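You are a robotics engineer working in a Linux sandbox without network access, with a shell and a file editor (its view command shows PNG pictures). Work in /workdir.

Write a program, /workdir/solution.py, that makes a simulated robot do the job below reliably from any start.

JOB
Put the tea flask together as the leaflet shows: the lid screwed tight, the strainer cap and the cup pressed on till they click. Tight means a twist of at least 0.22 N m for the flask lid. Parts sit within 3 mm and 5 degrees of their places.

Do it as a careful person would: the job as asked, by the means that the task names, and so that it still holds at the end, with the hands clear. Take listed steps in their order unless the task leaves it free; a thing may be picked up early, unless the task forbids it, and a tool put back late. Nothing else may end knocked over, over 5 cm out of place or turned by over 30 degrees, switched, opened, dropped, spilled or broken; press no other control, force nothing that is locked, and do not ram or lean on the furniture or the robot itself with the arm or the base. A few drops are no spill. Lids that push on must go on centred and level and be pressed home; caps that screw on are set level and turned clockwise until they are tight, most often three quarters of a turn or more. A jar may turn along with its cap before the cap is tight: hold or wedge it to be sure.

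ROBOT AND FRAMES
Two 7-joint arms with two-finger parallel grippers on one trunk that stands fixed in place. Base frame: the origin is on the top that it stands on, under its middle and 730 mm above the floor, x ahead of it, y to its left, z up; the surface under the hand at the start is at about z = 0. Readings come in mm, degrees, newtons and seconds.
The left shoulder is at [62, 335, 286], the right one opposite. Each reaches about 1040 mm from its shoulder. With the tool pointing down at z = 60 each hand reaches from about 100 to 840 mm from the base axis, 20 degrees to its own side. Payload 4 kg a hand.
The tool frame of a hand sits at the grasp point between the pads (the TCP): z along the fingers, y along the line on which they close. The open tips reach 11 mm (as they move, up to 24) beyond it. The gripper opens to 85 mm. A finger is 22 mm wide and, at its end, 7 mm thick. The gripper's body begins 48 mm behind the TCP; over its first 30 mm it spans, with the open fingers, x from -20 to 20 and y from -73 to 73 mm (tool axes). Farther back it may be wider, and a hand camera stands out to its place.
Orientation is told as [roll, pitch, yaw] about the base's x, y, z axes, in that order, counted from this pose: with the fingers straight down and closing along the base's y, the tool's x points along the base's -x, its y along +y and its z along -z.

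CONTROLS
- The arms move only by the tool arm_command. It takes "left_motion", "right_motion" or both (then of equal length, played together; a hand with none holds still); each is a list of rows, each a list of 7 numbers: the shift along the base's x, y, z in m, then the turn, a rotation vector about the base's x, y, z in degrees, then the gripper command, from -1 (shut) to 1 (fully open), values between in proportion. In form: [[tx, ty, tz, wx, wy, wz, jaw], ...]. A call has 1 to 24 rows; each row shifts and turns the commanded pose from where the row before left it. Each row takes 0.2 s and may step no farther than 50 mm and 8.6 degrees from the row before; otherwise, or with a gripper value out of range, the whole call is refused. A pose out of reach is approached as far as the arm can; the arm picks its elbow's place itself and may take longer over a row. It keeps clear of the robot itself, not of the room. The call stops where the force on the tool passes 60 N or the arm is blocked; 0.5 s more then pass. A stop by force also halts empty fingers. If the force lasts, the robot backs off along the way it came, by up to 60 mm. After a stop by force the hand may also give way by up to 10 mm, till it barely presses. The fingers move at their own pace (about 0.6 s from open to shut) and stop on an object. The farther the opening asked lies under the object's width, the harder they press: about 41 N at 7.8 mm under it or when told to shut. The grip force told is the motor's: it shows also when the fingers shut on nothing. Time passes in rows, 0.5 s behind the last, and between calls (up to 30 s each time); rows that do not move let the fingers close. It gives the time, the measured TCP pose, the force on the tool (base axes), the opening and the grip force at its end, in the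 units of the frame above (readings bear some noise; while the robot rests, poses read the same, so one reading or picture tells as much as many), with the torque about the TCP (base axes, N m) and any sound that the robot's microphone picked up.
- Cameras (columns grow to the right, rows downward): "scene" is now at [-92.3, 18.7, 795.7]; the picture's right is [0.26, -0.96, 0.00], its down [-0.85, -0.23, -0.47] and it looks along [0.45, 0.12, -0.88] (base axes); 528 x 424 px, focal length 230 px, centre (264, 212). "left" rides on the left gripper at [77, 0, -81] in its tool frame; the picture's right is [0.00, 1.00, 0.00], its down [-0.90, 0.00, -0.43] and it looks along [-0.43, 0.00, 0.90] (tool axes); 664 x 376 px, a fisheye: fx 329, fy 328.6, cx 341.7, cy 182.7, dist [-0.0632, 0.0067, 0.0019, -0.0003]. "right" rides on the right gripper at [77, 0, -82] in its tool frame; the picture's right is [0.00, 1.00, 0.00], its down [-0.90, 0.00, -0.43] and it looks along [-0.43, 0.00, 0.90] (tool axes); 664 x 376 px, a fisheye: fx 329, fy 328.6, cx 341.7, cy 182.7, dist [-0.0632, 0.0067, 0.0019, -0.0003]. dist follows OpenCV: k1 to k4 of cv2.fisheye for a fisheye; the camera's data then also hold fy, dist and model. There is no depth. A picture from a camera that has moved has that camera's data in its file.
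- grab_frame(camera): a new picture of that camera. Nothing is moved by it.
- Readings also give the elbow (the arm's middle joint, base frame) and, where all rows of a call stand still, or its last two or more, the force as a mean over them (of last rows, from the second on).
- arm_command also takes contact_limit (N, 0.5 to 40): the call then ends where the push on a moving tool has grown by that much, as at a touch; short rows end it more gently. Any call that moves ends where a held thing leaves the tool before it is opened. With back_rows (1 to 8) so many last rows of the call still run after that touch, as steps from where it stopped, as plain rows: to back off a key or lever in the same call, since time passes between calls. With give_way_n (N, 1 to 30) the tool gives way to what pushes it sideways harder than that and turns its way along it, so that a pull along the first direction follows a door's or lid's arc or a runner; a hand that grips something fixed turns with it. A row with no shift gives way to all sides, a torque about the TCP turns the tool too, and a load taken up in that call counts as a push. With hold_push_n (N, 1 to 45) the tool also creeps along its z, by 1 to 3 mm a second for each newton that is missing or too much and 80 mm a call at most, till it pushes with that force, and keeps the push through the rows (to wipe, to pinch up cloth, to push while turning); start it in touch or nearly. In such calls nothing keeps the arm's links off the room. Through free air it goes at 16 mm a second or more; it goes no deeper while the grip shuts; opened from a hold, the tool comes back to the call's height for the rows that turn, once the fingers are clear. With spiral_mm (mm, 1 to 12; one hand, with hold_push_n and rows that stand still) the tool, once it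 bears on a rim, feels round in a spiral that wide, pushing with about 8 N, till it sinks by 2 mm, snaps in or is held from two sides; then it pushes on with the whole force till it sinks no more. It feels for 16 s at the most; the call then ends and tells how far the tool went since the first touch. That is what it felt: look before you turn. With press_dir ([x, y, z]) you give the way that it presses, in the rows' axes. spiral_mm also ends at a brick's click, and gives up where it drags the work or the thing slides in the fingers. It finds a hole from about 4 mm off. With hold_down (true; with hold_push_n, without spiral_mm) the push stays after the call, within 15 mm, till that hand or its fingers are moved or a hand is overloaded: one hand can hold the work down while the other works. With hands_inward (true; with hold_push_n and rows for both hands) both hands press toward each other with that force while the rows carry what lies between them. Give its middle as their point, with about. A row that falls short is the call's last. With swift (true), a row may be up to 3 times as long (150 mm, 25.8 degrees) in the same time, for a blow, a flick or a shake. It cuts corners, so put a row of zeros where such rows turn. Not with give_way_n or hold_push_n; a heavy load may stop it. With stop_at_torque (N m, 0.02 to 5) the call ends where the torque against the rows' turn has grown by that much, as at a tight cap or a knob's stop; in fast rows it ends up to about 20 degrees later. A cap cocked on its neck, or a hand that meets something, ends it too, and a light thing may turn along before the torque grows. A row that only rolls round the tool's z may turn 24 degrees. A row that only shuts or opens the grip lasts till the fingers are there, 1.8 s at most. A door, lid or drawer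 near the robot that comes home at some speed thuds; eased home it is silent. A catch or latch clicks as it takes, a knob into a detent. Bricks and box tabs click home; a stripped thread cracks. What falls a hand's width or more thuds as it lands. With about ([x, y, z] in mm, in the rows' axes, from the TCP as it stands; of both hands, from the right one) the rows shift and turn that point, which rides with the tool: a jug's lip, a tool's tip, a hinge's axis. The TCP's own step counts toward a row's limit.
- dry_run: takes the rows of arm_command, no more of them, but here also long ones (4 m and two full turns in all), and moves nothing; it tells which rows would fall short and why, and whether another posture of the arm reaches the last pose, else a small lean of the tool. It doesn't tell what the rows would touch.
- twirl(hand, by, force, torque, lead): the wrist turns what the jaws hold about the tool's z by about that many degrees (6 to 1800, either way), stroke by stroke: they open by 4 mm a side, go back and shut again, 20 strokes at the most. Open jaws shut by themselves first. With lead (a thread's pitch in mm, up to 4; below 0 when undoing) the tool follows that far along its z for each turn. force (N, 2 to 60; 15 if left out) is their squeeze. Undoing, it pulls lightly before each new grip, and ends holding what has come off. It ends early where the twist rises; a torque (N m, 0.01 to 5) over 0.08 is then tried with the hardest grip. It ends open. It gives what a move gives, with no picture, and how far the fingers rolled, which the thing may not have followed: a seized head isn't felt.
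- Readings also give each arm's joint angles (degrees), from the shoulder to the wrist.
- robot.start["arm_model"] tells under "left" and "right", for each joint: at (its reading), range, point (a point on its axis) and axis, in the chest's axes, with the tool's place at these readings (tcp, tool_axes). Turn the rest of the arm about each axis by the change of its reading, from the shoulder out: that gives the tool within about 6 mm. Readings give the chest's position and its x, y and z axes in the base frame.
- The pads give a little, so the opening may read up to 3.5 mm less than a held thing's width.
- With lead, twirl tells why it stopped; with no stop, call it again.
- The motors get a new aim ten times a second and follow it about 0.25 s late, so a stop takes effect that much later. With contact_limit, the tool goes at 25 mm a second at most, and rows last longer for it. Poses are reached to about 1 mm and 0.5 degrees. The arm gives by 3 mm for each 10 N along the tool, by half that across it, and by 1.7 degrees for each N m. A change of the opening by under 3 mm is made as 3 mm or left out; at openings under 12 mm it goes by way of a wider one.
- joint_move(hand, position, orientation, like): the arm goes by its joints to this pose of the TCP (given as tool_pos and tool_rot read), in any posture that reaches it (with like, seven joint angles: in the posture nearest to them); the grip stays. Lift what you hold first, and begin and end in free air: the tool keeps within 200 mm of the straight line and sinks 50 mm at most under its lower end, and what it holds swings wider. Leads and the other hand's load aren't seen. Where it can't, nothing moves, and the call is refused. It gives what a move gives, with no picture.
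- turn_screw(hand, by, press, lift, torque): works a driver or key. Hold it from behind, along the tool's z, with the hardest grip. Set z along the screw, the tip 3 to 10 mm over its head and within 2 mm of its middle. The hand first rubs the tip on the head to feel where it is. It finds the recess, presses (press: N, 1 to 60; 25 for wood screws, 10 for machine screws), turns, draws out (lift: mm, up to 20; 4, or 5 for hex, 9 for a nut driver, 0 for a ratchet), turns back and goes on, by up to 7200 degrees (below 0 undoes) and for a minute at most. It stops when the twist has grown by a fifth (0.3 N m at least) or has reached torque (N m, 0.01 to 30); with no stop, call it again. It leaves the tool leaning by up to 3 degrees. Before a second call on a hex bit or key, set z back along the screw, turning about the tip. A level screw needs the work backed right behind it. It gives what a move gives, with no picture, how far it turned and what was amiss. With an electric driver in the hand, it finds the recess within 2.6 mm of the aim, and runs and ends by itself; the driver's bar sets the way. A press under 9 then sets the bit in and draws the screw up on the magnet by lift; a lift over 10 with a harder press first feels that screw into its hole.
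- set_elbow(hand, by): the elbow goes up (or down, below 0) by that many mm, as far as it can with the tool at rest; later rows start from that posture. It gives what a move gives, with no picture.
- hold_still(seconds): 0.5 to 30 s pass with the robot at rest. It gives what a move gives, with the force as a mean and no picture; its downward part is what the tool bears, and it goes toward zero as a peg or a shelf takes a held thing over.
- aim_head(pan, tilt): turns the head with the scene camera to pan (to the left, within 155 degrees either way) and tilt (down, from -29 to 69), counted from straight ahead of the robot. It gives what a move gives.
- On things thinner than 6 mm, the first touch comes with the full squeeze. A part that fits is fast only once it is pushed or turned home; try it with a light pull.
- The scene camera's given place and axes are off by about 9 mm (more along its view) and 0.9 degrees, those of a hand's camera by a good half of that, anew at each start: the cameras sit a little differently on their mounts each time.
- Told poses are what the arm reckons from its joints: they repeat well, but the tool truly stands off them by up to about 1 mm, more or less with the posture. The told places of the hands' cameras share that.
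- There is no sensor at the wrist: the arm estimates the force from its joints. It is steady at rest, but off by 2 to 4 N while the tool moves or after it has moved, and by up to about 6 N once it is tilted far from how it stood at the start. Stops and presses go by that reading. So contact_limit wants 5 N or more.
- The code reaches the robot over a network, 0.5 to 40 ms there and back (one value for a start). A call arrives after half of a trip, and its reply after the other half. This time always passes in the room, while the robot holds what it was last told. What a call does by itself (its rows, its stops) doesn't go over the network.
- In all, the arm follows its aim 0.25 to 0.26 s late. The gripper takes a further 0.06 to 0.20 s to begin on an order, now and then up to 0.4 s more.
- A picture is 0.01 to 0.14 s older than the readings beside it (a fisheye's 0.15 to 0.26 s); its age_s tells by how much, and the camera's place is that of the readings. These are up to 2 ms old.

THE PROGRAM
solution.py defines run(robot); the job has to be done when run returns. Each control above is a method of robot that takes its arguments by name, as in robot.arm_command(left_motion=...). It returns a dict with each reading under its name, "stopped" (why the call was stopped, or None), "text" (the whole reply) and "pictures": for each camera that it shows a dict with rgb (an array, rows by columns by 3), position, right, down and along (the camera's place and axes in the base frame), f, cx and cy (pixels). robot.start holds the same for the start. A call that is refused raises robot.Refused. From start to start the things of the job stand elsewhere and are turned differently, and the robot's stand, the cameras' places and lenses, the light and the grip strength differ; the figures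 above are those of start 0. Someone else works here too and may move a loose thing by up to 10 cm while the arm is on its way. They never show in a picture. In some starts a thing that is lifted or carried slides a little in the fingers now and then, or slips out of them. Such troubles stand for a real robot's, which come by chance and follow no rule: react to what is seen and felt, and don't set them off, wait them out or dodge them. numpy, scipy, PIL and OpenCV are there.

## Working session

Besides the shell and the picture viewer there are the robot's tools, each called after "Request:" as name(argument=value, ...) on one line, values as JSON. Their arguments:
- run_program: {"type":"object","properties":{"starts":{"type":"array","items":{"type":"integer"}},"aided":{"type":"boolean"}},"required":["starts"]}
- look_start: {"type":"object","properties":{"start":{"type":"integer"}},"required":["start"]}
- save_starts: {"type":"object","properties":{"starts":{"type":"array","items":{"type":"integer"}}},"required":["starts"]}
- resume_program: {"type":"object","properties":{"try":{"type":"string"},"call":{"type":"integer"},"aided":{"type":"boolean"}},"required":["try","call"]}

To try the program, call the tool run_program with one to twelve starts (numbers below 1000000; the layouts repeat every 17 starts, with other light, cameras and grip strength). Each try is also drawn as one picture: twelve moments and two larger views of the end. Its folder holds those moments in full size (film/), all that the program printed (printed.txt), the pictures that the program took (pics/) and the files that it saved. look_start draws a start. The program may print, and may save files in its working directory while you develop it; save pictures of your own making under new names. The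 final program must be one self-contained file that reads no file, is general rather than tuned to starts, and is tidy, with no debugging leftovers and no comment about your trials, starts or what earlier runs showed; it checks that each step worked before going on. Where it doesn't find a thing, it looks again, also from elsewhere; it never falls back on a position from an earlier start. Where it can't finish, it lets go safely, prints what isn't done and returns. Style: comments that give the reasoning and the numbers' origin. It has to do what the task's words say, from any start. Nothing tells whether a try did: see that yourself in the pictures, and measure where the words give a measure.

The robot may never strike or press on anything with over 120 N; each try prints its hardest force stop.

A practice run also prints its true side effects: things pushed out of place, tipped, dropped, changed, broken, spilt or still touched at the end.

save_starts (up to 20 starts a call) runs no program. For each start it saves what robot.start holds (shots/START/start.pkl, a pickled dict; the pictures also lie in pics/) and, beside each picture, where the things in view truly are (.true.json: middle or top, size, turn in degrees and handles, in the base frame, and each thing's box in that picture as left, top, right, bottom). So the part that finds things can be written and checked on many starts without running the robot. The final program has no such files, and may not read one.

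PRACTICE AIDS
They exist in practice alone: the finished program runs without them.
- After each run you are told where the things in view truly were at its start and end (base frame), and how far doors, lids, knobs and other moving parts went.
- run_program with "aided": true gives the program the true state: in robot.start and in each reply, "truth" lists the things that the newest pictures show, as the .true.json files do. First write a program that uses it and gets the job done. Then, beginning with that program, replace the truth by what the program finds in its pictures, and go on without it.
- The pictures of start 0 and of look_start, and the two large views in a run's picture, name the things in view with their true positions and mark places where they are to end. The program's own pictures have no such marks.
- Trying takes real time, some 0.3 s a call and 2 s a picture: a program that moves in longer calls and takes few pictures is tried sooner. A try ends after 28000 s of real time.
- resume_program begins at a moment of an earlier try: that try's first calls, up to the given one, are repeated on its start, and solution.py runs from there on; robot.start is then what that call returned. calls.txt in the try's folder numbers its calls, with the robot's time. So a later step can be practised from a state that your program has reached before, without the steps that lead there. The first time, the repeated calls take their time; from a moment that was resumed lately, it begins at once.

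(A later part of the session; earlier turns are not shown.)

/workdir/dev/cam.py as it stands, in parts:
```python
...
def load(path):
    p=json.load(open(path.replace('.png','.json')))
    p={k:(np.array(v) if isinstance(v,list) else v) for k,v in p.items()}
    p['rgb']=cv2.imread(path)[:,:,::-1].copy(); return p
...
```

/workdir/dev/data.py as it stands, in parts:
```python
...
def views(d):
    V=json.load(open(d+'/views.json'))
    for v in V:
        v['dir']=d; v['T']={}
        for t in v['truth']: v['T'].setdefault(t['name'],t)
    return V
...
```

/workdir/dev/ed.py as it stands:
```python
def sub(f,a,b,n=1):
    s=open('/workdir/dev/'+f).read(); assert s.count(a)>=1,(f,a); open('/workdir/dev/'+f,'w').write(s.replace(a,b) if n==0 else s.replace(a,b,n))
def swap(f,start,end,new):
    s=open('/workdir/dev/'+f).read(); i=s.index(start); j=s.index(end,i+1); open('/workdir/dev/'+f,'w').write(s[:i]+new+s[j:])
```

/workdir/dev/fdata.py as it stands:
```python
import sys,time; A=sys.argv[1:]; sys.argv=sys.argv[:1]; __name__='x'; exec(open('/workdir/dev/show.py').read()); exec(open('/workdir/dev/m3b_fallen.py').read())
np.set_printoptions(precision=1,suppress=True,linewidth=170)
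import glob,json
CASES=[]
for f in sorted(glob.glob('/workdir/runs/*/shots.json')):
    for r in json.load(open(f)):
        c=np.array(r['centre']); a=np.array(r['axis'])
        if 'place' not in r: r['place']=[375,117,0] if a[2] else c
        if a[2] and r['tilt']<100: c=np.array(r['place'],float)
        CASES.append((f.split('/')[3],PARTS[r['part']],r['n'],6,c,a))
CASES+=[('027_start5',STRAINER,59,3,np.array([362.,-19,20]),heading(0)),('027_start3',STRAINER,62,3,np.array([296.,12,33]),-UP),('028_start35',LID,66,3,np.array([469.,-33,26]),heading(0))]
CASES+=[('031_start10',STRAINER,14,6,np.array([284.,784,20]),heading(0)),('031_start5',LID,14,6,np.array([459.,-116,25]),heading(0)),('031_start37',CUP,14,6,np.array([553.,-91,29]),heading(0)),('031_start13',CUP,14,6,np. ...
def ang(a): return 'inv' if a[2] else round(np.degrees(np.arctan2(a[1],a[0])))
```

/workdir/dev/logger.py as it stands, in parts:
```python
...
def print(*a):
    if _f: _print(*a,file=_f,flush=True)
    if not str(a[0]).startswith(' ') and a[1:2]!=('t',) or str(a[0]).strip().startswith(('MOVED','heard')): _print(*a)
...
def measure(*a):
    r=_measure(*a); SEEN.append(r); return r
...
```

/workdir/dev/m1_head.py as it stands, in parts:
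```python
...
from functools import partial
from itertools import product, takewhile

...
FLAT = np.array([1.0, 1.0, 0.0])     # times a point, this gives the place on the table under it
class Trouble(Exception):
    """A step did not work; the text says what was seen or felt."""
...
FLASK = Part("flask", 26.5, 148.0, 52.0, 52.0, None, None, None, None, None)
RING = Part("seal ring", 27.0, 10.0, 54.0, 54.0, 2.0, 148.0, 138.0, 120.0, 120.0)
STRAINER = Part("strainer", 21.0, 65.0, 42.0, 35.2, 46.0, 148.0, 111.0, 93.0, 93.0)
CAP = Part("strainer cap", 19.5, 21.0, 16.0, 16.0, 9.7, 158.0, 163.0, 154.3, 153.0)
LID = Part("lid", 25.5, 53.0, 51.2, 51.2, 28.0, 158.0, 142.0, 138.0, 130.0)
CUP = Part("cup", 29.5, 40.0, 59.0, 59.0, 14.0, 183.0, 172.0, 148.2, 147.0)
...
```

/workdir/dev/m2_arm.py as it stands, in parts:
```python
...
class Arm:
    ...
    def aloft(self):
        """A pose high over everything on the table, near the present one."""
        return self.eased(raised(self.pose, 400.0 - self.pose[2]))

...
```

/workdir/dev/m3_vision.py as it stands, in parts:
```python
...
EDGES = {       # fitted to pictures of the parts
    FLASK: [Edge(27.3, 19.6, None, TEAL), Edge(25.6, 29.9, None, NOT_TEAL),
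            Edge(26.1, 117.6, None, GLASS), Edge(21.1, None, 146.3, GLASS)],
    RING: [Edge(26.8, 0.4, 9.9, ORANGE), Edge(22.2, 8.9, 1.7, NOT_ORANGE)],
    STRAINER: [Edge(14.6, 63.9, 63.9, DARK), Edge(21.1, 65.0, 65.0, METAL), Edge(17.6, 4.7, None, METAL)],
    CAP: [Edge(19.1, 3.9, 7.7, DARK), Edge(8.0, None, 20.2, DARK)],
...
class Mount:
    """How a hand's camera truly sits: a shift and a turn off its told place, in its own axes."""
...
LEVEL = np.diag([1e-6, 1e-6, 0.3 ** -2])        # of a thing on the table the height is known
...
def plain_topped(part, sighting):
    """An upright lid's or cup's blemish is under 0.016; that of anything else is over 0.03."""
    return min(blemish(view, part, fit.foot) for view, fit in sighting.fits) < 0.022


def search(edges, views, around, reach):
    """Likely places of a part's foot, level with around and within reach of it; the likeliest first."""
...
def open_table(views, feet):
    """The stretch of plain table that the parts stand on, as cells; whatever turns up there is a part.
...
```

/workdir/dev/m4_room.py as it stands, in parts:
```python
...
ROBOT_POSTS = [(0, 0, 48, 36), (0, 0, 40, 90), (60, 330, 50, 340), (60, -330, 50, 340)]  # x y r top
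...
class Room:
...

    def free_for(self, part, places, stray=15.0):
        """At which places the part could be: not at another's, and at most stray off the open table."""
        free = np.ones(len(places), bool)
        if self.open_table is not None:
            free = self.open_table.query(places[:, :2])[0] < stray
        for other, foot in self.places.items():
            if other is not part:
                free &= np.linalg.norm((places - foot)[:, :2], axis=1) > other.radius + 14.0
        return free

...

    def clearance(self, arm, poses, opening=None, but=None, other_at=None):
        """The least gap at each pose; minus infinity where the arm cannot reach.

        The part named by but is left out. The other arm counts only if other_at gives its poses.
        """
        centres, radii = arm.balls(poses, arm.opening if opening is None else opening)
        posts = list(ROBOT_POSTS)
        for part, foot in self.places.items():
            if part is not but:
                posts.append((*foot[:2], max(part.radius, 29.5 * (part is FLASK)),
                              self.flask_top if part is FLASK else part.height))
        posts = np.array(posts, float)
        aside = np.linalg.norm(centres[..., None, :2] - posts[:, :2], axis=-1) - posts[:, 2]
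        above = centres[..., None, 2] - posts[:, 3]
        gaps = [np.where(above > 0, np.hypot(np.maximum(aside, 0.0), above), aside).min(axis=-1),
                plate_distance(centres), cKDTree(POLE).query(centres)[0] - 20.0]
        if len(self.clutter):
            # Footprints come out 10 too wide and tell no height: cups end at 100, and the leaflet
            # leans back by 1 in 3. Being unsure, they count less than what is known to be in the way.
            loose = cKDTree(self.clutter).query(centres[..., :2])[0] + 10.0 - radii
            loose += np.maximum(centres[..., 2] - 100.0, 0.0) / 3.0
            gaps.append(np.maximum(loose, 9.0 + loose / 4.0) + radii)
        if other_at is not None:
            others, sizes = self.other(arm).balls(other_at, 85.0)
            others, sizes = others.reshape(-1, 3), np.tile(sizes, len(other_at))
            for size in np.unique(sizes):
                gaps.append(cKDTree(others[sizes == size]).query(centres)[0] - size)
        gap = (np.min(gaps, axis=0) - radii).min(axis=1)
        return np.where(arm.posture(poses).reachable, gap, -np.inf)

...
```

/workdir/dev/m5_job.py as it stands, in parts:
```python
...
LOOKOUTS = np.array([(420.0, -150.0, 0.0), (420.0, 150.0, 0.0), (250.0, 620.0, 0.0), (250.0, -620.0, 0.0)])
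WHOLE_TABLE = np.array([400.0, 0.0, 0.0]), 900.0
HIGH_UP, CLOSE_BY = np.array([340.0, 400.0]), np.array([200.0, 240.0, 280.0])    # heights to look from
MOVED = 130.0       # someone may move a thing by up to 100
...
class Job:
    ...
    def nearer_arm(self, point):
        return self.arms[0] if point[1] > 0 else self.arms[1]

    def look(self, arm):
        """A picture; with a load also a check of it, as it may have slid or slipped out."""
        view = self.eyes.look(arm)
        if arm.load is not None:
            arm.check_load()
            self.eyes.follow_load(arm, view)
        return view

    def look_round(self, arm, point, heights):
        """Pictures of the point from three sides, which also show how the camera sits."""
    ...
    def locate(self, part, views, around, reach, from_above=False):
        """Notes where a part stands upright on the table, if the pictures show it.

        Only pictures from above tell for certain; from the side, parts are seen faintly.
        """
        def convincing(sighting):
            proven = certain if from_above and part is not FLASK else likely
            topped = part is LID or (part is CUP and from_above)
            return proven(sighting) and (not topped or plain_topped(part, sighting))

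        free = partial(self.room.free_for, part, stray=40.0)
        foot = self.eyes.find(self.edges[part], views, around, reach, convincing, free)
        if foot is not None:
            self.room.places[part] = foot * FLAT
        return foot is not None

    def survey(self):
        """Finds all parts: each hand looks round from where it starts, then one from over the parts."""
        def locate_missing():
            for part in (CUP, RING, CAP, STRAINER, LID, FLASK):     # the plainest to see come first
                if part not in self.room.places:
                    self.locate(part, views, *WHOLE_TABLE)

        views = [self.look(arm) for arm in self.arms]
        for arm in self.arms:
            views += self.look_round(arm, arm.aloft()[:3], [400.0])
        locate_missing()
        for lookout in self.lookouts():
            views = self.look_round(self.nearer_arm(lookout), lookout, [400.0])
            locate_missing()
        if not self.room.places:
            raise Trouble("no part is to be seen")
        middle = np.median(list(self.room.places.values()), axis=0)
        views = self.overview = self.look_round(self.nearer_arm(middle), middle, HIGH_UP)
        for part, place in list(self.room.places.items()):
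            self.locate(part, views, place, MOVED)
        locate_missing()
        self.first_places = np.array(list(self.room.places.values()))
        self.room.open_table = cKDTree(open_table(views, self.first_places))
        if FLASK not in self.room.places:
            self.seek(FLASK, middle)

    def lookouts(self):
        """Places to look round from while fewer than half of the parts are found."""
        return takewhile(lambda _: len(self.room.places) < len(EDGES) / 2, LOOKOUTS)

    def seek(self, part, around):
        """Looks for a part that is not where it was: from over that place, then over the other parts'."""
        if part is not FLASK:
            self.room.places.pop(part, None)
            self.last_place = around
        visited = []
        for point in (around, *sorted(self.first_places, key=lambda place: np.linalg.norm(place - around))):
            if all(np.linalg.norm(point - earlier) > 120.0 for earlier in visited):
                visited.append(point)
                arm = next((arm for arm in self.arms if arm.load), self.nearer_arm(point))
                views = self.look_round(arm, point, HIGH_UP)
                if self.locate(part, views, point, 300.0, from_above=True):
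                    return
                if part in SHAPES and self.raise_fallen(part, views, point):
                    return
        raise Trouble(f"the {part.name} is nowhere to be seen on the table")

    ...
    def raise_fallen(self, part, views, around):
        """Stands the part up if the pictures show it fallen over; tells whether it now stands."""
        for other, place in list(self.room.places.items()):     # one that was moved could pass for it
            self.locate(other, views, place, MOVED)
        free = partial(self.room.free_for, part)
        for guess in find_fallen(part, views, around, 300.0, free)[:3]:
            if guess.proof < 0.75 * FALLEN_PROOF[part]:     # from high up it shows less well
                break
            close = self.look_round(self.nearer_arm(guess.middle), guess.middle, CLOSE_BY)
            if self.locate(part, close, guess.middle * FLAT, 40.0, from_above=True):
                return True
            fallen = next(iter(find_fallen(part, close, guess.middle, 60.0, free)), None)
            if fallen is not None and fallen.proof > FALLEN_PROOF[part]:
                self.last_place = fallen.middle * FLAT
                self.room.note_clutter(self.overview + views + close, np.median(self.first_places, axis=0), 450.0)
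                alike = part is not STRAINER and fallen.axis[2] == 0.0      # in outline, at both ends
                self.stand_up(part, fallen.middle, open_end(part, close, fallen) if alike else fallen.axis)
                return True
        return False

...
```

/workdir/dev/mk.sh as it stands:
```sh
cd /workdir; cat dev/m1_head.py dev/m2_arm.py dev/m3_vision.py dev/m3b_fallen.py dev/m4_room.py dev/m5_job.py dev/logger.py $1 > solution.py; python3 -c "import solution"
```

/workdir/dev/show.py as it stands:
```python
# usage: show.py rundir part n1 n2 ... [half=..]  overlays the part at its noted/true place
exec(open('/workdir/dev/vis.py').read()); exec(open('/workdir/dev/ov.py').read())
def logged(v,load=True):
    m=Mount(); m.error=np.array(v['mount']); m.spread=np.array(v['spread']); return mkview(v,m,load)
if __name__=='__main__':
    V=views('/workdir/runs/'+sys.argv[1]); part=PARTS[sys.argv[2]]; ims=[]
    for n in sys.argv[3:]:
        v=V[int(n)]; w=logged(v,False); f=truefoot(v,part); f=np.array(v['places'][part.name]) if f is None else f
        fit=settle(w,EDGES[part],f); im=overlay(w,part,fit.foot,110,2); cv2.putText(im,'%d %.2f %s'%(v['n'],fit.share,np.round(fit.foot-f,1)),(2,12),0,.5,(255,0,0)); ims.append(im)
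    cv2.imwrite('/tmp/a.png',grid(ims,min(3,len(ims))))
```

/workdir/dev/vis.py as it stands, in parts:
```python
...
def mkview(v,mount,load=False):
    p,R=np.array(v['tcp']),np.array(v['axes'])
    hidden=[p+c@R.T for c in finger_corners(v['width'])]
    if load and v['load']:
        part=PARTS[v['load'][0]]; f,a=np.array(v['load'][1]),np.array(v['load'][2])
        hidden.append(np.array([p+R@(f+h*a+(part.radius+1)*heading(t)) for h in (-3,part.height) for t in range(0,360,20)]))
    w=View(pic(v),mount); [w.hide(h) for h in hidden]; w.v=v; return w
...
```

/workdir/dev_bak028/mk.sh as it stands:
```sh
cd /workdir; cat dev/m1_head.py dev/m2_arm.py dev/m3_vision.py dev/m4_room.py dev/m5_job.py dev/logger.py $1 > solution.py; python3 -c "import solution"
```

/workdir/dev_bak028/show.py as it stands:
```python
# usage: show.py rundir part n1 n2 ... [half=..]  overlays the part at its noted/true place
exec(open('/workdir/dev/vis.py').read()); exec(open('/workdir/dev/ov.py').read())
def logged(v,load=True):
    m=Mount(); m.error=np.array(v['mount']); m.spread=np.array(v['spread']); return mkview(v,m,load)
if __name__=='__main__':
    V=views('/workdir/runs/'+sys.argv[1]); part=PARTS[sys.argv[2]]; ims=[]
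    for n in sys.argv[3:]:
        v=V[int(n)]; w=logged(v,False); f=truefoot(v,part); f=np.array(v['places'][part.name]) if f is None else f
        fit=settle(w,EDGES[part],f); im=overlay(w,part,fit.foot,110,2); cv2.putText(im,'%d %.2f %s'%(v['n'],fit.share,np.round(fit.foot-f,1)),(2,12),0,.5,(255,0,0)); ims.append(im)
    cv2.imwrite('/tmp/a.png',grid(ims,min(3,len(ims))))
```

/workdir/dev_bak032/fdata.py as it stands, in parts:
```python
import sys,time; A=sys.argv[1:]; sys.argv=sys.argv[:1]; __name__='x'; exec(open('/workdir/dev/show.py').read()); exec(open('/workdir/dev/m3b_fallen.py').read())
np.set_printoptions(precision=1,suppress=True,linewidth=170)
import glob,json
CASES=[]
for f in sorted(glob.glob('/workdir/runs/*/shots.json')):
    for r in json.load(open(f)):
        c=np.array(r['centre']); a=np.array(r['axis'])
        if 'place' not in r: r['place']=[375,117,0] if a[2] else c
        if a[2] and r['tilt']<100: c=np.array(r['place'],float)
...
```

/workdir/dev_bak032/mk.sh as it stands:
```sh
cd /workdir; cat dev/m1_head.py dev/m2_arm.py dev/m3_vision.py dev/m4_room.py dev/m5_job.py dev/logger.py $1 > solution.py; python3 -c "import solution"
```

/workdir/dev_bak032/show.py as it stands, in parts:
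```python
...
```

```bash
cd /workdir && sed 's/array//g; s/np.float64//g' runs/037_start7/log.txt | grep -v "locate/raise_fallen \(cup\|lid\|flask\|strainer cap\)" | cut -c1-230 | head -64
```

```text
    find 7 locate/locate_missing cup [ 0.8  3.4 -0. ] 0.86/3 (0.28/2 [394 104]) d6.6
    find 7 locate/locate_missing seal ring NONE d6.6
    find 7 locate/locate_missing strainer cap [ 0.1 -0.8 -0. ] 0.64/2 (0.44/3 [0 0]) d6.6
    find 7 locate/locate_missing strainer [312.3 185.8  12.1] (0.44/2 [731 127]) d6.6
    find 7 locate/locate_missing lid [-1.2 -1.4  0. ] 0.85/4 (0.58/4 [ 450 -234]) d4.8
    find 7 locate/locate_missing flask NONE 0.17/2 d4.8
    find 10 locate/survey cup [ 0.4  0.4 -0. ] 0.79/3 d4.6
    find 10 locate/survey strainer cap [-1.6 -1.4  0. ] 0.61/3 d4.6
    find 10 locate/survey strainer [313.  188.7  11.9] (0.47/2 [731 130]) d4.4
    find 10 locate/survey lid [-1.7 -5.4  0.1] 0.70/2 (0.57/2 [ 455 -227]) d4.2
    find 10 locate/locate_missing seal ring NONE 0.00/0 d4.2
    find 10 locate/locate_missing flask [-0.1 -4.1  0.1] 0.35/2 d4.2
seal ring t 279.8
    find 13 seen_on_flask/fit seal ring [ 0.3 -0.1  3.2] 0.69/3 d3.7
  seen seal ring [0.4 4.  3.2]
    find 13 locate/seen_on_flask flask [ 0.3 -0.1  0. ] 0.54/3 d3.6
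    find 16 seen_on_flask/fit seal ring [0.5 0.1 3.5] 0.70/3 d3.5
  seen seal ring [0.2 0.2 3.5]
    find 16 locate/seen_on_flask flask [0.5 0.1 0. ] 0.55/3 d3.5
strainer t 308.0
    find 19 locate/inspect flask [-0.1 -0.3 -0.2] 0.57/3 d3.8
    find 19 locate/inspect lid [-1.  -1.1  0.1] 0.82/3 d3.8
    find 22 locate/inspect strainer NONE d3.8
    find 25 locate/seek strainer NONE (0.29/2 [730 129]) d3.8
    fallen 25 strainer 0.44 [448.  -28.3] inv; 0.39 [732.  122.7] inv; 0.33 [740.  126.7] -18; ([419.0, -58.0, 20.0], 86) 1s
    find 28 locate/raise_fallen strainer NONE d3.5
    fallen 28 strainer 0.45 [447.  -29.3] inv; 0.19 [408.  -79.3] -24; 0.19 [453.  -25.3] -129; ([419.0, -58.0, 20.0], 86) 0s
  plans False ('right', ([447. , -29.3,  44.3, 197.8,   0. ]), ([ 525.9, -106.4,   25. ,  135.6,    0. ]), 15.0) ('left', ([447. , -29.3,  44.3, 197.1,   0. ]), ([350.9, -81.4,  25. ,  35.3,   0. ]), 15.0)
  still lying 0.33 [-3. -2.  0.]
Trying again: the hand missed the fallen strainer.
strainer t 397.8
    find 32 seen_on_flask/fit strainer NONE (0.28/2 [ 451 -236]) d3.7
  seen strainer False
    find 35 locate/seek strainer [318.4 194.2   9. ] (0.45/2 [732 131]) d3.4
    find 38 locate/inspect strainer NONE (0.22/2 [731 130]) d3.7
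    find 41 locate/seek strainer [34.2 33.5  8.9] (0.41/2 [448 -29]) d3.7
    find 44 locate/inspect strainer NONE d3.7
    find 47 locate/seek strainer [318.4 194.5   9. ] (0.50/2 [732 131]) d3.4
    find 50 locate/inspect strainer NONE (0.23/2 [731 131]) d3.7
    find 53 locate/seek strainer [33.3 32.6  8.9] (0.41/2 [447 -30]) d3.7
    find 56 locate/inspect strainer NONE 0.17/2 d3.7
    find 59 locate/seek strainer [318.6 194.2   9. ] (0.50/2 [732 131]) d3.4
Trying again: the strainer is not found in one place twice.
strainer t 568.0
    find 62 locate/inspect strainer NONE (0.22/2 [736 123]) d3.7
    find 65 locate/seek strainer [33.7 33.7  9. ] (0.40/2 [447 -29]) d3.7
    find 68 locate/inspect strainer NONE d3.7
    find 71 locate/seek strainer [318.6 193.9   9. ] (0.47/2 [732 130]) d3.4
    find 74 locate/inspect strainer NONE (0.32/3 [731 131]) d3.7
    find 77 locate/seek strainer NONE (0.40/2 [447 -30]) d3.7
    fallen 77 strainer 0.38 [733.6 133.9] inv; 0.35 [742.6 133.9] -39; 0.33 [742.6 118.9] inv; ([414.0, -63.0, 20.0], 86) 1s
    find 80 locate/raise_fallen strainer NONE (0.23/2 [731 131]) d3.7
    fallen 80 strainer 0.34 [734.6 130.9] inv; 0.33 [745.6 120.9] inv; 0.23 [731.6 121.9] -69; ([414.0, -63.0, 20.0], 86) 1s
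  plans False ('left', ([734.6, 130.9,  44.3, 143.6,   0. ]), ([375.9, -81.4,  25. ,  17.5,   0. ]), 15.0) ('right', ([730.1, 128.9,  43.1, 204.3,  25. ]), ([350.9, -56.4,  25. , 353.3,   0. ]), (13.9))
Trying again: the left hand has no way to [735. 131. 104.].
strainer t 691.5
    find 83 seen_on_flask/fit strainer NONE (0.32/2 [ 451 -237]) d3.7
  seen strainer False
    find 86 locate/seek strainer NONE (0.26/2 [731 127]) d3.7
    fallen 86 strainer 0.37 [734.6 131.9] inv; 0.33 [744.6 128.9] -45; 0.28 [739.6 117.9] 15; ([414.0, -63.0, 20.0], 86) 1s
    find 89 locate/raise_fallen strainer NONE (0.23/2 [737 124]) d3.7
    fallen 89 strainer 0.33 [730.6 137.9] inv; 0.27 [737.6 121.9] inv; 0.25 [735.6 121.9] -75; ([414.0, -63.0, 20.0], 86) 0s
  plans False ('left', ([730.6, 137.9,  44.3, 134. ,   0. ]), ([375.9, -81.4,  25. ,  17.5,   0. ]), 15.0) ('right', ([726.1, 135.8,  43.1, 204.9,  25. ]), ([350.9, -56.4,  25. , 353.3,   0. ]), (11.0))
Trying again: the left hand has no way to [731. 138. 104.].
```

```bash
cd /workdir && grep "raise_fallen strainer cap\|inspect strainer cap" runs/037_start7/log.txt | cut -c1-200; python3 - <<'E'
import json
V=json.load(open('/workdir/runs/037_start7/views.json'))
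for n in (11,20,23,26,29,33,36): print(n,{k:[round(x) for x in p[:2]] for k,p in V[n]['places'].items()},[round(x) for x in V[n]['pose']])
E
```

```text
    find 25 locate/raise_fallen strainer cap [-32.1  -7.4   0. ] (0.29/2 [413 -37]) d3.7
    find 77 locate/raise_fallen strainer cap [-1.7 -3.7 -0. ] 0.66/2 (0.40/2 [415 -46]) d3.7
    find 86 locate/raise_fallen strainer cap [-1.7 -3.6 -0. ] 0.61/2 (0.40/2 [392 -47]) d3.7
11 {'cup': [619, -19], 'strainer cap': [444, -31], 'strainer': [732, 131], 'lid': [344, -275], 'flask': [451, -239]} [451, -239, 228, 303, 0]
20 {'cup': [619, -19], 'strainer cap': [444, -31], 'strainer': [732, 131], 'lid': [345, -271], 'flask': [451, -235]} [674, 148, 200, 273, 0]
23 {'cup': [619, -19], 'strainer cap': [444, -31], 'lid': [345, -271], 'flask': [451, -235]} [633, 160, 340, 53, 0]
26 {'cup': [619, -21], 'strainer cap': [414, -37], 'lid': [345, -271], 'flask': [451, -235]} [448, -28, 200, 108, 0]
29 {'cup': [619, -21], 'strainer cap': [414, -37], 'lid': [345, -271], 'flask': [451, -235]} [447, -29, 104, 198, 0]
33 {'cup': [619, -21], 'strainer cap': [414, -37], 'lid': [345, -271], 'flask': [451, -235]} [447, -29, 340, 108, 0]
36 {'cup': [619, -21], 'strainer cap': [414, -37], 'lid': [345, -271], 'flask': [451, -235], 'strainer': [732, 131]} [674, 149, 200, 54, 0]
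```

```bash
cd /workdir && cat > dev/margin.py <<'E'
import glob,re,collections,sys
D=collections.defaultdict(list)
for f in sorted(sum((glob.glob(f'/workdir/runs/{r}_*/log.txt') for r in sys.argv[1:]),[])):
    for l in open(f):
        m=re.match(r'\s+find \d+ (\S+) (seal ring|strainer cap|strainer|lid|cup|flask) (NONE|\[[^]]*\])\s*(\d\.\d+/\d)?\s*(?:\((\d\.\d+)/(\d) (\[[^]]*\])\))?',l)
        if m and m[4] and m[3]!='NONE':
            D[m[1].split('/')[-1] if 'seen_on_flask/fit' not in m[1] else 'onflask',m[2]].append((float(m[4][:4]),float(m[5] or 0),f.split('/')[3]))
for k in sorted(D):
    v=D[k]; w=min(v,key=lambda t:t[0]-t[1]); print(k,len(v),'true min %.2f'%min(t[0] for t in v),'false max %.2f'%max(t[1] for t in v),'worst',w)
E
python3 dev/margin.py 026 027 029 030 032 033 034 035 036 | grep -v "raise_fallen\|seek"
```

```text
('fetch', 'cup') 22 true min 0.67 false max 0.00 worst (0.67, 0.0, '026_start7')
('fetch', 'lid') 21 true min 0.52 false max 0.00 worst (0.52, 0.0, '027_start1')
('fetch', 'seal ring') 30 true min 0.61 false max 0.00 worst (0.61, 0.0, '033_start5')
('fetch', 'strainer') 23 true min 0.54 false max 0.00 worst (0.54, 0.0, '026_start6')
('fetch', 'strainer cap') 22 true min 0.66 false max 0.00 worst (0.66, 0.0, '026_start8')
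('inspect', 'cup') 61 true min 0.55 false max 0.00 worst (0.55, 0.0, '033_start13')
('inspect', 'flask') 39 true min 0.47 false max 0.00 worst (0.47, 0.0, '033_start13')
('inspect', 'lid') 67 true min 0.48 false max 0.22 worst (0.48, 0.0, '033_start13')
('inspect', 'seal ring') 56 true min 0.62 false max 0.00 worst (0.62, 0.0, '036_start5')
('inspect', 'strainer') 75 true min 0.00 false max 0.73 worst (0.0, 0.73, '034_start10')
('inspect', 'strainer cap') 62 true min 0.67 false max 0.00 worst (0.67, 0.0, '026_start15')
('locate_missing', 'cup') 29 true min 0.68 false max 0.68 worst (0.68, 0.68, '030_start13')
('locate_missing', 'flask') 29 true min 0.39 false max 0.21 worst (0.49, 0.21, '034_start13')
('locate_missing', 'lid') 29 true min 0.66 false max 0.72 worst (0.66, 0.7, '026_start16')
('locate_missing', 'seal ring') 29 true min 0.61 false max 0.00 worst (0.61, 0.0, '027_start1')
('locate_missing', 'strainer') 29 true min 0.64 false max 0.56 worst (0.68, 0.56, '026_start16')
('locate_missing', 'strainer cap') 29 true min 0.72 false max 0.74 worst (0.8, 0.74, '026_start6')
('onflask', 'cup') 12 true min 0.75 false max 0.34 worst (0.81, 0.34, '026_start15')
('onflask', 'lid') 14 true min 0.58 false max 0.63 worst (0.59, 0.63, '026_start8')
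('onflask', 'seal ring') 16 true min 0.70 false max 0.00 worst (0.7, 0.0, '026_start15')
('onflask', 'strainer') 15 true min 0.67 false max 0.39 worst (0.67, 0.39, '026_start6')
('onflask', 'strainer cap') 14 true min 0.72 false max 0.45 worst (0.79, 0.45, '033_start13')
('over_flask', 'flask') 98 true min 0.41 false max 0.00 worst (0.41, 0.0, '026_start15')
('seen_on_flask', 'flask') 71 true min 0.48 false max 0.00 worst (0.48, 0.0, '036_start7')
('survey', 'cup') 29 true min 0.72 false max 0.00 worst (0.72, 0.0, '034_start13')
('survey', 'flask') 28 true min 0.35 false max 0.00 worst (0.35, 0.0, '036_start7')
('survey', 'lid') 29 true min 0.70 false max 0.49 worst (0.79, 0.49, '035_start9')
('survey', 'seal ring') 28 true min 0.67 false max 0.00 worst (0.67, 0.0, '027_start1')
('survey', 'strainer') 29 true min 0.54 false max 0.44 worst (0.54, 0.44, '027_start1')
('survey', 'strainer cap') 29 true min 0.72 false max 0.32 worst (0.74, 0.32, '026_start7')
```

```bash
cd /workdir && grep -H -E "locate_missing (cup|strainer cap|strainer|lid) .*\(0\.[5-9]" runs/02[6-9]_*/log.txt runs/03[0-6]_*/log.txt | sed -E 's/runs\///; s/\/log.txt: +find [0-9]+ locate\/locate_missing//; s/\[[^]]*\] +0/0/; s/ d[0-9.]+$//' | sort -k2,3 | cut -c1-70 | column -c 200; grep -H -E "seen_on_flask/fit lid.*\(0\.[4-9]" runs/0[23]*/log.txt | cut -c1-140 | tail -5
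```

```text
runs/033_start5/log.txt:    find 155 seen_on_flask/fit lid NONE (0.66/1 [183 -68]) d2.8
runs/033_start5/log.txt:    find 175 seen_on_flask/fit lid [-0.7  0.6 -0.2] 0.62/2 (0.58/1 [182 -66]) d2.8
runs/035_start11/log.txt:    find 80 seen_on_flask/fit lid [-0.  -1.   0.3] 0.86/3 (0.56/1 [189  60]) d2.7
runs/036_start5/log.txt:    find 111 seen_on_flask/fit lid [-1.3  0.1 -0.6] 0.62/2 (0.62/1 [182 -67]) d2.8
runs/036_start5/log.txt:    find 115 seen_on_flask/fit lid [-0.9  0.2 -0.3] 0.62/2 (0.59/1 [184 -67]) d2.8bash: column: command not found
```

```bash
cd /workdir && grep -H -E "locate_missing (cup|strainer cap|strainer|lid) .*\(0\.[5-9]" runs/02[6-9]_*/log.txt runs/03[0-6]_*/log.txt | sed -E 's/runs\///; s/_start/s/; s/\/log.txt: +find [0-9]+ locate\/locate_missing//; s/\[[^]]*\] +0/0/; s/ d[0-9.]+$//; s/strainer cap/cap/' | tr -s ' ' | sort -k2,2 | paste - - - 
```

```text
026s6 cap 0.80/3 (0.74/3 [ 598 -171])	027s1 cap 0.76/2 (0.52/3 [ 609 -226])	027s3 cap 0.78/3 (0.50/2 [561 395])
027s6 cap 0.80/3 (0.71/3 [ 598 -171])	028s35 cap 0.00/0 (0.81/3 [335 16])	028s36 cap 0.00/0 (0.79/3 [ 248 -101])
028s37 cap 0.00/0 (0.79/3 [ 188 -239])	028s39 cap 0.00/0 (0.77/3 [ 370 -162])	028s42 cap 0.00/0 (0.79/4 [283 8])
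028s44 cap 0.20/2 (0.79/4 [188 776])	028s46 cap 0.00/0 (0.80/4 [479 -49])	028s47 cap 0.00/0 (0.81/3 [215 310])
030s13 cap 0.81/3 (0.53/2 [191 217])	031s10 cap 0.09/1 (0.78/4 [190 774])	031s13 cap 0.06/1 (0.81/3 [219 306])
031s37 cap 0.00/0 (0.80/3 [ 188 -239])	031s5 cap 0.00/0 (0.82/4 [ 369 -160])	032s10 cap 0.78/4 (0.50/2 [ 863 -127])
032s13 cap 0.81/3 (0.56/2 [190 217])	034s10 cap 0.79/4 (0.51/2 [ 862 -126])	034s13 cap 0.81/3 (0.57/2 [190 217])
034s3 cap 0.78/3 (0.50/2 [562 396])	035s9 cap 0.81/3 (0.50/3 [470 732])	028s35 cup 0.00/0 (0.78/3 [563 -56])
028s36 cup 0.00/0 (0.84/3 [ 386 -202])	028s37 cup 0.00/0 (0.85/3 [546 -9])	028s39 cup 0.00/0 (0.81/3 [ 567 -195])
028s42 cup 0.00/0 (0.83/4 [357 -82])	028s44 cup 0.00/0 (0.85/4 [127 494])	028s46 cup 0.00/0 (0.84/4 [ 369 -106])
028s47 cup 0.00/0 (0.79/2 [ 82 145])	030s13 cup 0.68/2 (0.68/2 [ 75 131])	031s10 cup 0.00/0 (0.83/4 [128 492])
031s13 cup 0.00/0 (0.69/2 [ 76 133])	031s37 cup 0.07/1 (0.84/3 [547 -9])	031s5 cup 0.00/0 (0.85/4 [ 568 -193])
026s15 lid 0.74/4 (0.65/3 [ 309 -380])	026s16 lid 0.66/2 (0.70/4 [347 71])	026s2 lid 0.86/3 (0.70/3 [ 589 -163])
026s6 lid 0.87/3 (0.65/3 [ 384 -192])	026s7 lid 0.81/3 (0.59/3 [ 447 -228])	026s8 lid 0.86/3 (0.59/3 [834 -50])
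027s1 lid 0.87/4 (0.61/3 [742 -41])	027s3 lid 0.89/4 (0.64/3 [740 -39])	027s5 lid 0.88/3 (0.59/3 [ 752 -134])
027s6 lid 0.87/3 (0.64/3 [ 384 -193])	028s35 lid 0.00/0 (0.90/4 [466 -57])	028s36 lid 0.00/0 (0.86/3 [364 -78])
028s37 lid [ 54.8 -174.4 -0. ] (0.83/4 [ 454 -174])	028s39 lid 0.00/0 (0.83/4 [495 -47])	028s42 lid 0.00/0 (0.80/3 [565 -35])
028s44 lid [-197.1 695.9 0. ] (0.77/4 [202 695])	028s46 lid 0.00/0 (0.87/3 [ 521 -206])	028s47 lid 0.00/0 (0.84/3 [290 213])
029s13 lid 0.84/4 (0.61/3 [ 256 -240])	030s13 lid 0.84/4 (0.64/3 [ 255 -337])	030s37 lid 0.83/4 (0.69/3 [738 129])
030s5 lid 0.88/3 (0.60/4 [309 -50])	030s9 lid 0.68/3 (0.64/3 [309 310])	031s10 lid 0.08/1 (0.72/4 [205 694])
031s13 lid 0.10/1 (0.83/4 [293 216])	031s37 lid [ 54.7 -174.6 -0. ] (0.82/4 [ 454 -174])	031s5 lid [ 98. -46.8 -0. ] (0.88/3 [497 -46])
032s10 lid 0.72/4 (0.68/2 [262 76])	032s13 lid 0.84/4 (0.62/3 [ 257 -237])	032s37 lid 0.82/4 (0.70/3 [738 129])
032s5 lid 0.88/3 (0.59/3 [ 751 -133])	033s13 lid 0.84/4 (0.63/3 [ 256 -337])	033s5 lid 0.88/3 (0.60/3 [ 752 -134])
034s10 lid 0.72/4 (0.72/2 [262 76])	034s13 lid 0.83/4 (0.62/3 [ 257 -238])	034s3 lid 0.89/4 (0.64/3 [741 -40])
035s11 lid 0.84/2 (0.68/3 [ 344 -380])	035s7 lid 0.80/3 (0.55/3 [739 -39])	035s9 lid 0.76/3 (0.64/3 [310 310])
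036s5 lid 0.88/3 (0.60/3 [ 752 -134])	036s7 lid 0.81/3 (0.59/3 [ 447 -228])	026s16 strainer 0.68/2 (0.56/4 [348 68])
026s2 strainer 0.75/3 (0.55/3 [ 730 -130])	026s6 strainer 0.84/3 (0.55/3 [814 -40])	026s7 strainer 0.82/4 (0.50/3 [732 128])
026s8 strainer 0.85/3 (0.51/3 [556 -31])	027s1 strainer 0.70/2 (0.55/3 [ 732 -127])	027s3 strainer 0.76/3 (0.53/3 [818 -38])
027s5 strainer 0.86/3 (0.54/3 [488 -37])	027s6 strainer 0.86/3 (0.56/3 [814 -40])	028s35 strainer 0.00/0 (0.78/3 [ 606 -231])
028s36 strainer 0.00/0 (0.88/3 [582 -51])	028s37 strainer 0.00/0 (0.80/3 [280 -94])	028s39 strainer 0.00/0 (0.81/4 [389 41])
028s42 strainer 0.00/0 (0.85/4 [352 9])	028s44 strainer 0.00/0 (0.70/3 [227 456])	028s46 strainer 0.26/2 (0.77/2 [ 187 -261])
028s47 strainer 0.00/0 (0.81/2 [188 216])	029s13 strainer 0.70/2 (0.51/3 [ 256 -324])	030s37 strainer 0.80/3 (0.54/3 [726 126])
030s5 strainer 0.86/3 (0.54/3 [488 -37])	031s10 strainer 0.00/0 (0.64/3 [228 453])	031s13 strainer 0.00/0 (0.69/2 [191 215])
031s37 strainer 0.08/1 (0.81/3 [280 -95])	031s5 strainer [-10.5 44.6 0.1] (0.85/3 [389 44])	032s10 strainer 0.64/3 (0.50/4 [352 65])
032s13 strainer 0.71/2 (0.55/3 [ 256 -321])	032s5 strainer 0.86/3 (0.54/3 [488 -38])	033s13 strainer 0.70/2 (0.52/3 [ 258 -316])
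033s5 strainer 0.86/3 (0.54/3 [488 -38])	034s10 strainer 0.65/3 (0.50/4 [352 65])	034s13 strainer 0.71/2 (0.50/3 [ 255 -323])
034s3 strainer 0.78/3 (0.54/3 [818 -38])	035s11 strainer 0.86/2 (0.53/2 [115 -8])	035s7 strainer 0.77/3 (0.50/3 [732 128])
036s5 strainer 0.86/3 (0.54/3 [488 -38])		
```

```bash
cd /workdir && cat > dev/surv.py <<'E'
exec(open('/workdir/dev/fdata.py').read())
import collections
D=collections.defaultdict(list); done=set()
for run in sorted(glob.glob('/workdir/runs/02[6-9]_*')+glob.glob('/workdir/runs/03[0-5]_*')):
    s=int(run.split('start')[1])
    if s in done: continue
    done.add(s); V=views(run)
    if len(V)<12: continue
    P={PARTS[k]:np.array(p) for k,p in V[11]['places'].items()}; mid=np.median(list(P.values()),axis=0); M={}
    for side in ('left','right'):
        v=[v for v in V[:11] if v['side']==side][-1]; v=([x for x in V[8:9] if x['side']==side] or [x for x in V[11:] if x['side']==side] or [v])[0]
        m=M[side]=Mount(); m.error=np.array(v['mount']); m.spread=np.array(v['spread'])
    W=[mkview(v,M[v['side']]) for v in V[:11]]
    for name,U in (('over',W[8:]),('all',W)):
        t=time.time()
        for part in P:
            hands=[[w for w in U if w.mount is m] for m in M.values()]
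            S=[measure(EDGES[part],h,g,LEVEL) for g in search(EDGES[part],U,mid,450.)[:8] for h in hands if h]
            S=[x for x in S if len(x.fits)>1 and (part is not LID or plain_topped(part,x))]
            g=max([x.proof for x in S if np.linalg.norm(x.foot-P[part])<15],default=0); b=max([x.proof for x in S if np.linalg.norm(x.foot-P[part])>=15],default=0)
            D[name,part.name].append((round(g,2),round(b,2),s))
        D[name,'t'].append((time.time()-t,0,s))
for k in sorted(D):
    v=D[k]; print(k,len(v),'true min %.2f false max %.2f'%(min(t[0] for t in v),max(t[1] for t in v)),'worst',[tuple(map(float,t)) for t in sorted(v,key=lambda t:t[0]-t[1])[:3]])
E
time python3 dev/surv.py
```

```text
('all', 'cup') 21 true min 0.78 false max 0.41 worst [(0.84, 0.41, 7.0), (0.78, 0.35, 13.0), (0.81, 0.36, 47.0)]
('all', 'flask') 21 true min 0.41 false max 0.33 worst [(0.48, 0.26, 36.0), (0.51, 0.28, 6.0), (0.46, 0.23, 2.0)]
('all', 'lid') 21 true min 0.71 false max 0.58 worst [(0.81, 0.53, 7.0), (0.84, 0.55, 13.0), (0.71, 0.42, 16.0)]
('all', 'seal ring') 21 true min 0.69 false max 0.21 worst [(0.83, 0.21, 44.0), (0.84, 0.16, 36.0), (0.69, 0.0, 1.0)]
('all', 'strainer') 21 true min 0.00 false max 0.73 worst [(0.0, 0.73, 13.0), (0.7, 0.55, 1.0), (0.75, 0.51, 3.0)]
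('all', 'strainer cap') 21 true min 0.76 false max 0.61 worst [(0.81, 0.61, 13.0), (0.78, 0.55, 7.0), (0.83, 0.55, 35.0)]
('all', 't') 21 true min 11.26 false max 0.00 worst [(11.258854150772095, 0.0, 9.0), (12.067234516143799, 0.0, 47.0), (12.090590715408325, 0.0, 10.0)]
('over', 'cup') 21 true min 0.73 false max 0.45 worst [(0.76, 0.45, 47.0), (0.73, 0.39, 13.0), (0.81, 0.44, 7.0)]
('over', 'flask') 21 true min 0.00 false max 0.51 worst [(0.0, 0.19, 15.0), (0.45, 0.5, 2.0), (0.48, 0.51, 36.0)]
('over', 'lid') 21 true min 0.68 false max 0.38 worst [(0.73, 0.38, 5.0), (0.68, 0.32, 13.0), (0.85, 0.2, 46.0)]
('over', 'seal ring') 21 true min 0.00 false max 0.00 worst [(0.0, 0.0, 1.0), (0.0, 0.0, 11.0), (0.61, 0.0, 35.0)]
('over', 'strainer') 21 true min 0.00 false max 0.72 worst [(0.0, 0.72, 13.0), (0.54, 0.44, 1.0), (0.69, 0.54, 9.0)]
('over', 'strainer cap') 21 true min 0.72 false max 0.73 worst [(0.74, 0.68, 7.0), (0.81, 0.73, 13.0), (0.75, 0.49, 1.0)]
('over', 't') 21 true min 3.89 false max 0.00 worst [(3.886397361755371, 0.0, 9.0), (4.08984112739563, 0.0, 37.0), (4.113053560256958, 0.0, 36.0)]
real	6m30.381s
user	6m28.913s
sys	0m5.930s
```

```bash
cd /workdir && cat > /tmp/e7.py <<'E'
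import sys; sys.path.insert(0,'/workdir/dev')
from ed import *
J='m5_job.py'
swap(J,'    def survey(self):','    def seek(','''    def survey(self):
        """Finds all parts: each hand looks round from where it starts, then one from over the parts."""
        def locate_all(around, reach):
            earlier, self.room.places = self.room.places, {}
            for part in (CUP, RING, CAP, STRAINER, LID, FLASK):     # the plainest to see come first
                self.locate(part, views, around, reach)
            self.room.places = earlier | self.room.places

        views = [self.look(arm) for arm in self.arms]
        for arm in self.arms:
            views += self.look_round(arm, arm.aloft()[:3], HIGH_UP[1:])
        locate_all(*WHOLE_TABLE)
        for lookout in LOOKOUTS:
            if len(self.room.places) < len(EDGES) / 2:
                views += self.look_round(self.nearer_arm(lookout), lookout, HIGH_UP[1:])
                locate_all(*WHOLE_TABLE)
        if not self.room.places:
            raise Trouble("no part is to be seen")
        # What only passed for a part from one side gives itself away once these pictures are added.
        middle = np.median(list(self.room.places.values()), axis=0)
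        self.overview = self.look_round(self.nearer_arm(middle), middle, HIGH_UP)
        views += self.overview
        locate_all(middle, 450.0)
        self.first_places = np.array(list(self.room.places.values()))
        self.room.open_table = cKDTree(open_table(self.overview, self.first_places))
        if FLASK not in self.room.places:
            self.seek(FLASK, middle)

''')
sub('m1_head.py','import product, takewhile','import product')
sub(J,'''        for other, place in list(self.room.places.items()):     # one that was moved could pass for it
            self.locate(other, views, place, MOVED)
        free = partial''','''        free = partial''')
sub(J,'''            if self.locate(part, close, guess.middle * FLAT, 40.0''','''            for other, place in list(self.room.places.items()):     # one that was moved could pass for it
                if other is not FLASK and np.linalg.norm((place - guess.middle) * FLAT) < MOVED:
                    self.locate(other, close, place, MOVED, from_above=True)
            if self.locate(part, close, guess.middle * FLAT, 40.0''')
swap('m4_room.py','    def free_for(','    def clearance(','''    def gaps_to_known(self, places, but=None):
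        """How far each place is from the robot's posts and from the parts, except the one named."""
        things = [post[:3] for post in ROBOT_POSTS]
        things = np.array(things + [(*foot[:2], part.radius) for part, foot in self.places.items() if part is not but])
        return (np.linalg.norm(places[:, None, :2] - things[:, :2], axis=-1) - things[:, 2]).min(axis=1)

    def free_for(self, part, places, stray=15.0):
        """At which places the part could be: where nothing else is, and at most stray off the open table."""
        free = self.gaps_to_known(places, but=part) > 14.0      # no part is under 17 in radius
        return free if self.open_table is None else free & (self.open_table.query(places[:, :2])[0] < stray)

    def bare(self, places):
        """How far the table is bare round each of these places."""
        return np.minimum(self.gaps_to_known(places), cKDTree(self.clutter).query(places[:, :2])[0])

''')
open('/workdir/dev/nostr.py','w').write('''
_sv=Job.survey
def sv(self):
    _sv(self); print('PLACES',{k.name:v[:2].round() for k,v in self.room.places.items()}); self.room.places.pop(STRAINER,None); self.room.places.pop(RING,None)
    self.first_places=np.array([*self.room.places.values(),[419.,-58,0]]); self.room.open_table=cKDTree(open_table(self.overview,self.first_places))
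Job.survey=sv
''')
E
python3 /tmp/e7.py && bash dev/mk.sh dev/nostr.py && python3 -c "
import sys,numpy as np; from scipy.spatial import cKDTree; print(sys.version); print(cKDTree(np.zeros((0,2))).query(np.ones((3,2)))[0])"
```

```text
3.13.15 (main, Aug  5 2026, 12:25:43) [GCC 15.3.0]
[inf inf inf]
```

Request:
resume_program(try="runs/035_start7", call=153, aided=true)

```text
start 7: the program ran to its end; ended at 795 s after 349 calls; force stops 0; side effects: none; picture: runs/038_start7/film.png
truly, at the start (base frame, mm): tea flask middle [451.0, -235.0, 74.0], turned -99.0 degrees; seal ring middle [391.0, -111.0, 5.0], turned 48.0 degrees; tea strainer middle [508.0, -93.0, 33.0], turned 12.0 degrees; strainer cap middle [446.0, -30.0, 11.0], turned 79.0 degrees; flask lid middle [346.0, -270.0, 27.0], turned -121.0 degrees; flask cup middle [619.0, -19.0, 20.0], turned -80.0 degrees; flask leaflet middle [439.0, 167.0, 133.0], turned 10.0 degrees; tall guest glass middle [733.0, 42.0, 50.0], turned -171.0 degrees; guest cup middle [733.0, -126.0, 36.0], turned -159.0 degrees; dimpled guest glass middle [738.0, -40.0, 28.0], turned 127.0 degrees
truly, at the end (base frame, mm): tea flask middle [451.0, -235.0, 74.0], turned -99.0 degrees; seal ring middle [451.0, -235.0, 125.0], turned 24.0 degrees; tea strainer middle [419.0, -58.0, 20.0], turned 62.0 degrees; strainer cap middle [446.0, -30.0, 11.0], turned 79.0 degrees; flask lid middle [346.0, -270.0, 27.0], turned -121.0 degrees; flask cup middle [619.0, -19.0, 20.0], turned -80.0 degrees; flask leaflet middle [439.0, 167.0, 133.0], turned 10.0 degrees; guest cup middle [733.0, 130.0, 36.0], turned 4.0 degrees; tall guest glass middle [733.0, 42.0, 50.0], turned -171.0 degrees;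 guest cup middle [829.0, 128.0, 36.0], turned 141.0 degrees; dimpled guest glass middle [738.0, -40.0, 28.0], turned 127.0 degrees; dimpled guest glass middle [830.0, 45.0, 28.0], turned 140.0 degrees; guest cup middle [825.0, -39.0, 36.0], turned 40.0 degrees; guest cup middle [733.0, -126.0, 36.0], turned -159.0 degrees
Trying again: the flask is nowhere to be seen on the table.
Trying again: the flask is nowhere to be seen on the table.
Trying again: the flask is nowhere to be seen on the table.
Trying again: the flask is nowhere to be seen on the table.
Trying again: the flask is nowhere to be seen on the table.
Not done: the flask is nowhere to be seen on the table. Still to be fitted: seal ring, strainer, strainer cap, lid, cup.
```

```bash
cd /workdir && grep " flask \| lid " runs/038_start7/log.txt | head -16 | cut -c1-150
```

```text
    find 7 locate/locate_all lid [-1.2 -1.3  0. ] 0.85/4 (0.60/4 [ 450 -234]) d4.7
    find 7 locate/locate_all flask NONE 0.14/1 d4.7
    find 10 locate/locate_all lid [-0.5 -1.   0.2] 0.84/6 (0.51/3 [833  49]) d2.0
    find 10 locate/locate_all flask NONE d2.0
    find 13 locate/seek flask NONE d2.0
    find 16 locate/seek flask NONE d5.7
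    find 19 locate/seek flask NONE d2.0
Trying again: the flask is nowhere to be seen on the table.
    find 27 locate/locate_all lid [-0.4 -0.7 -0. ] 0.87/4 (0.30/2 [ 59 -34]) d2.0
    find 27 locate/locate_all flask NONE d2.0
    find 30 locate/locate_all lid [-0.5 -1.   0.2] 0.85/6 (0.39/3 [426 -57]) d1.6
    find 30 locate/locate_all flask NONE d1.6
    find 33 locate/seek flask NONE d1.6
    find 36 locate/seek flask NONE d3.3
    find 39 locate/seek flask NONE d1.6
Trying again: the flask is nowhere to be seen on the table.
```

```bash
cd /workdir && sed -i 's/    _sv(self); print/    self.edges[FLASK]=flask_edges(RING,120.); _sv(self); print/' dev/nostr.py && bash dev/mk.sh dev/nostr.py
```

```text
(no output)
```

Request:
resume_program(try="runs/035_start7", call=153, aided=true)

```text
start 7: the program ran to its end; ended at 849 s after 408 calls; force stops 0; side effects: none; picture: runs/039_start7/film.png
truly, at the start (base frame, mm): tea flask middle [451.0, -235.0, 74.0], turned -99.0 degrees; seal ring middle [391.0, -111.0, 5.0], turned 48.0 degrees; tea strainer middle [508.0, -93.0, 33.0], turned 12.0 degrees; strainer cap middle [446.0, -30.0, 11.0], turned 79.0 degrees; flask lid middle [346.0, -270.0, 27.0], turned -121.0 degrees; flask cup middle [619.0, -19.0, 20.0], turned -80.0 degrees; flask leaflet middle [439.0, 167.0, 133.0], turned 10.0 degrees; tall guest glass middle [733.0, 42.0, 50.0], turned -171.0 degrees; guest cup middle [733.0, -126.0, 36.0], turned -159.0 degrees; dimpled guest glass middle [738.0, -40.0, 28.0], turned 127.0 degrees
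truly, at the end (base frame, mm): tea flask middle [450.0, -237.0, 74.0], turned -53.0 degrees; seal ring middle [451.0, -236.0, 125.0], turned 71.0 degrees; tea strainer middle [450.0, -236.0, 126.0], turned -156.0 degrees; strainer cap middle [450.0, -236.0, 164.0], turned 104.0 degrees; flask lid middle [450.0, -237.0, 156.0], turned -30.0 degrees; flask cup middle [450.0, -237.0, 167.0], turned -95.0 degrees; flask leaflet middle [439.0, 167.0, 133.0], turned 10.0 degrees; guest cup middle [733.0, -126.0, 36.0], turned -159.0 degrees; dimpled guest glass middle [738.0, -40.0, 28.0], turned 127.0 degrees
PLACES {'cup': array([619., -18.]), 'strainer cap': array([446., -29.]), 'strainer': array([731., 129.]), 'lid': array([ 345., -271.]), 'flask': array([ 451., -236.])}
    MOVED strainer [419.0, -58.0, 20.0] -> [525.0, -110.0, 20.0] tilt 86 t 395.4 ['still_lying', 'carry_fallen', 'stand_up']
    MOVED strainer [525.0, -110.0, 20.0] -> [521.0, -109.0, 33.0] tilt 0 t 442.5 ['look_round', 'inspect', 'fetch']
The flask is put together.
```

```bash
cd /workdir && bash dev/mk.sh && rm -rf dev_bak039 && cp -r dev dev_bak039
```

```text
(no output)
```

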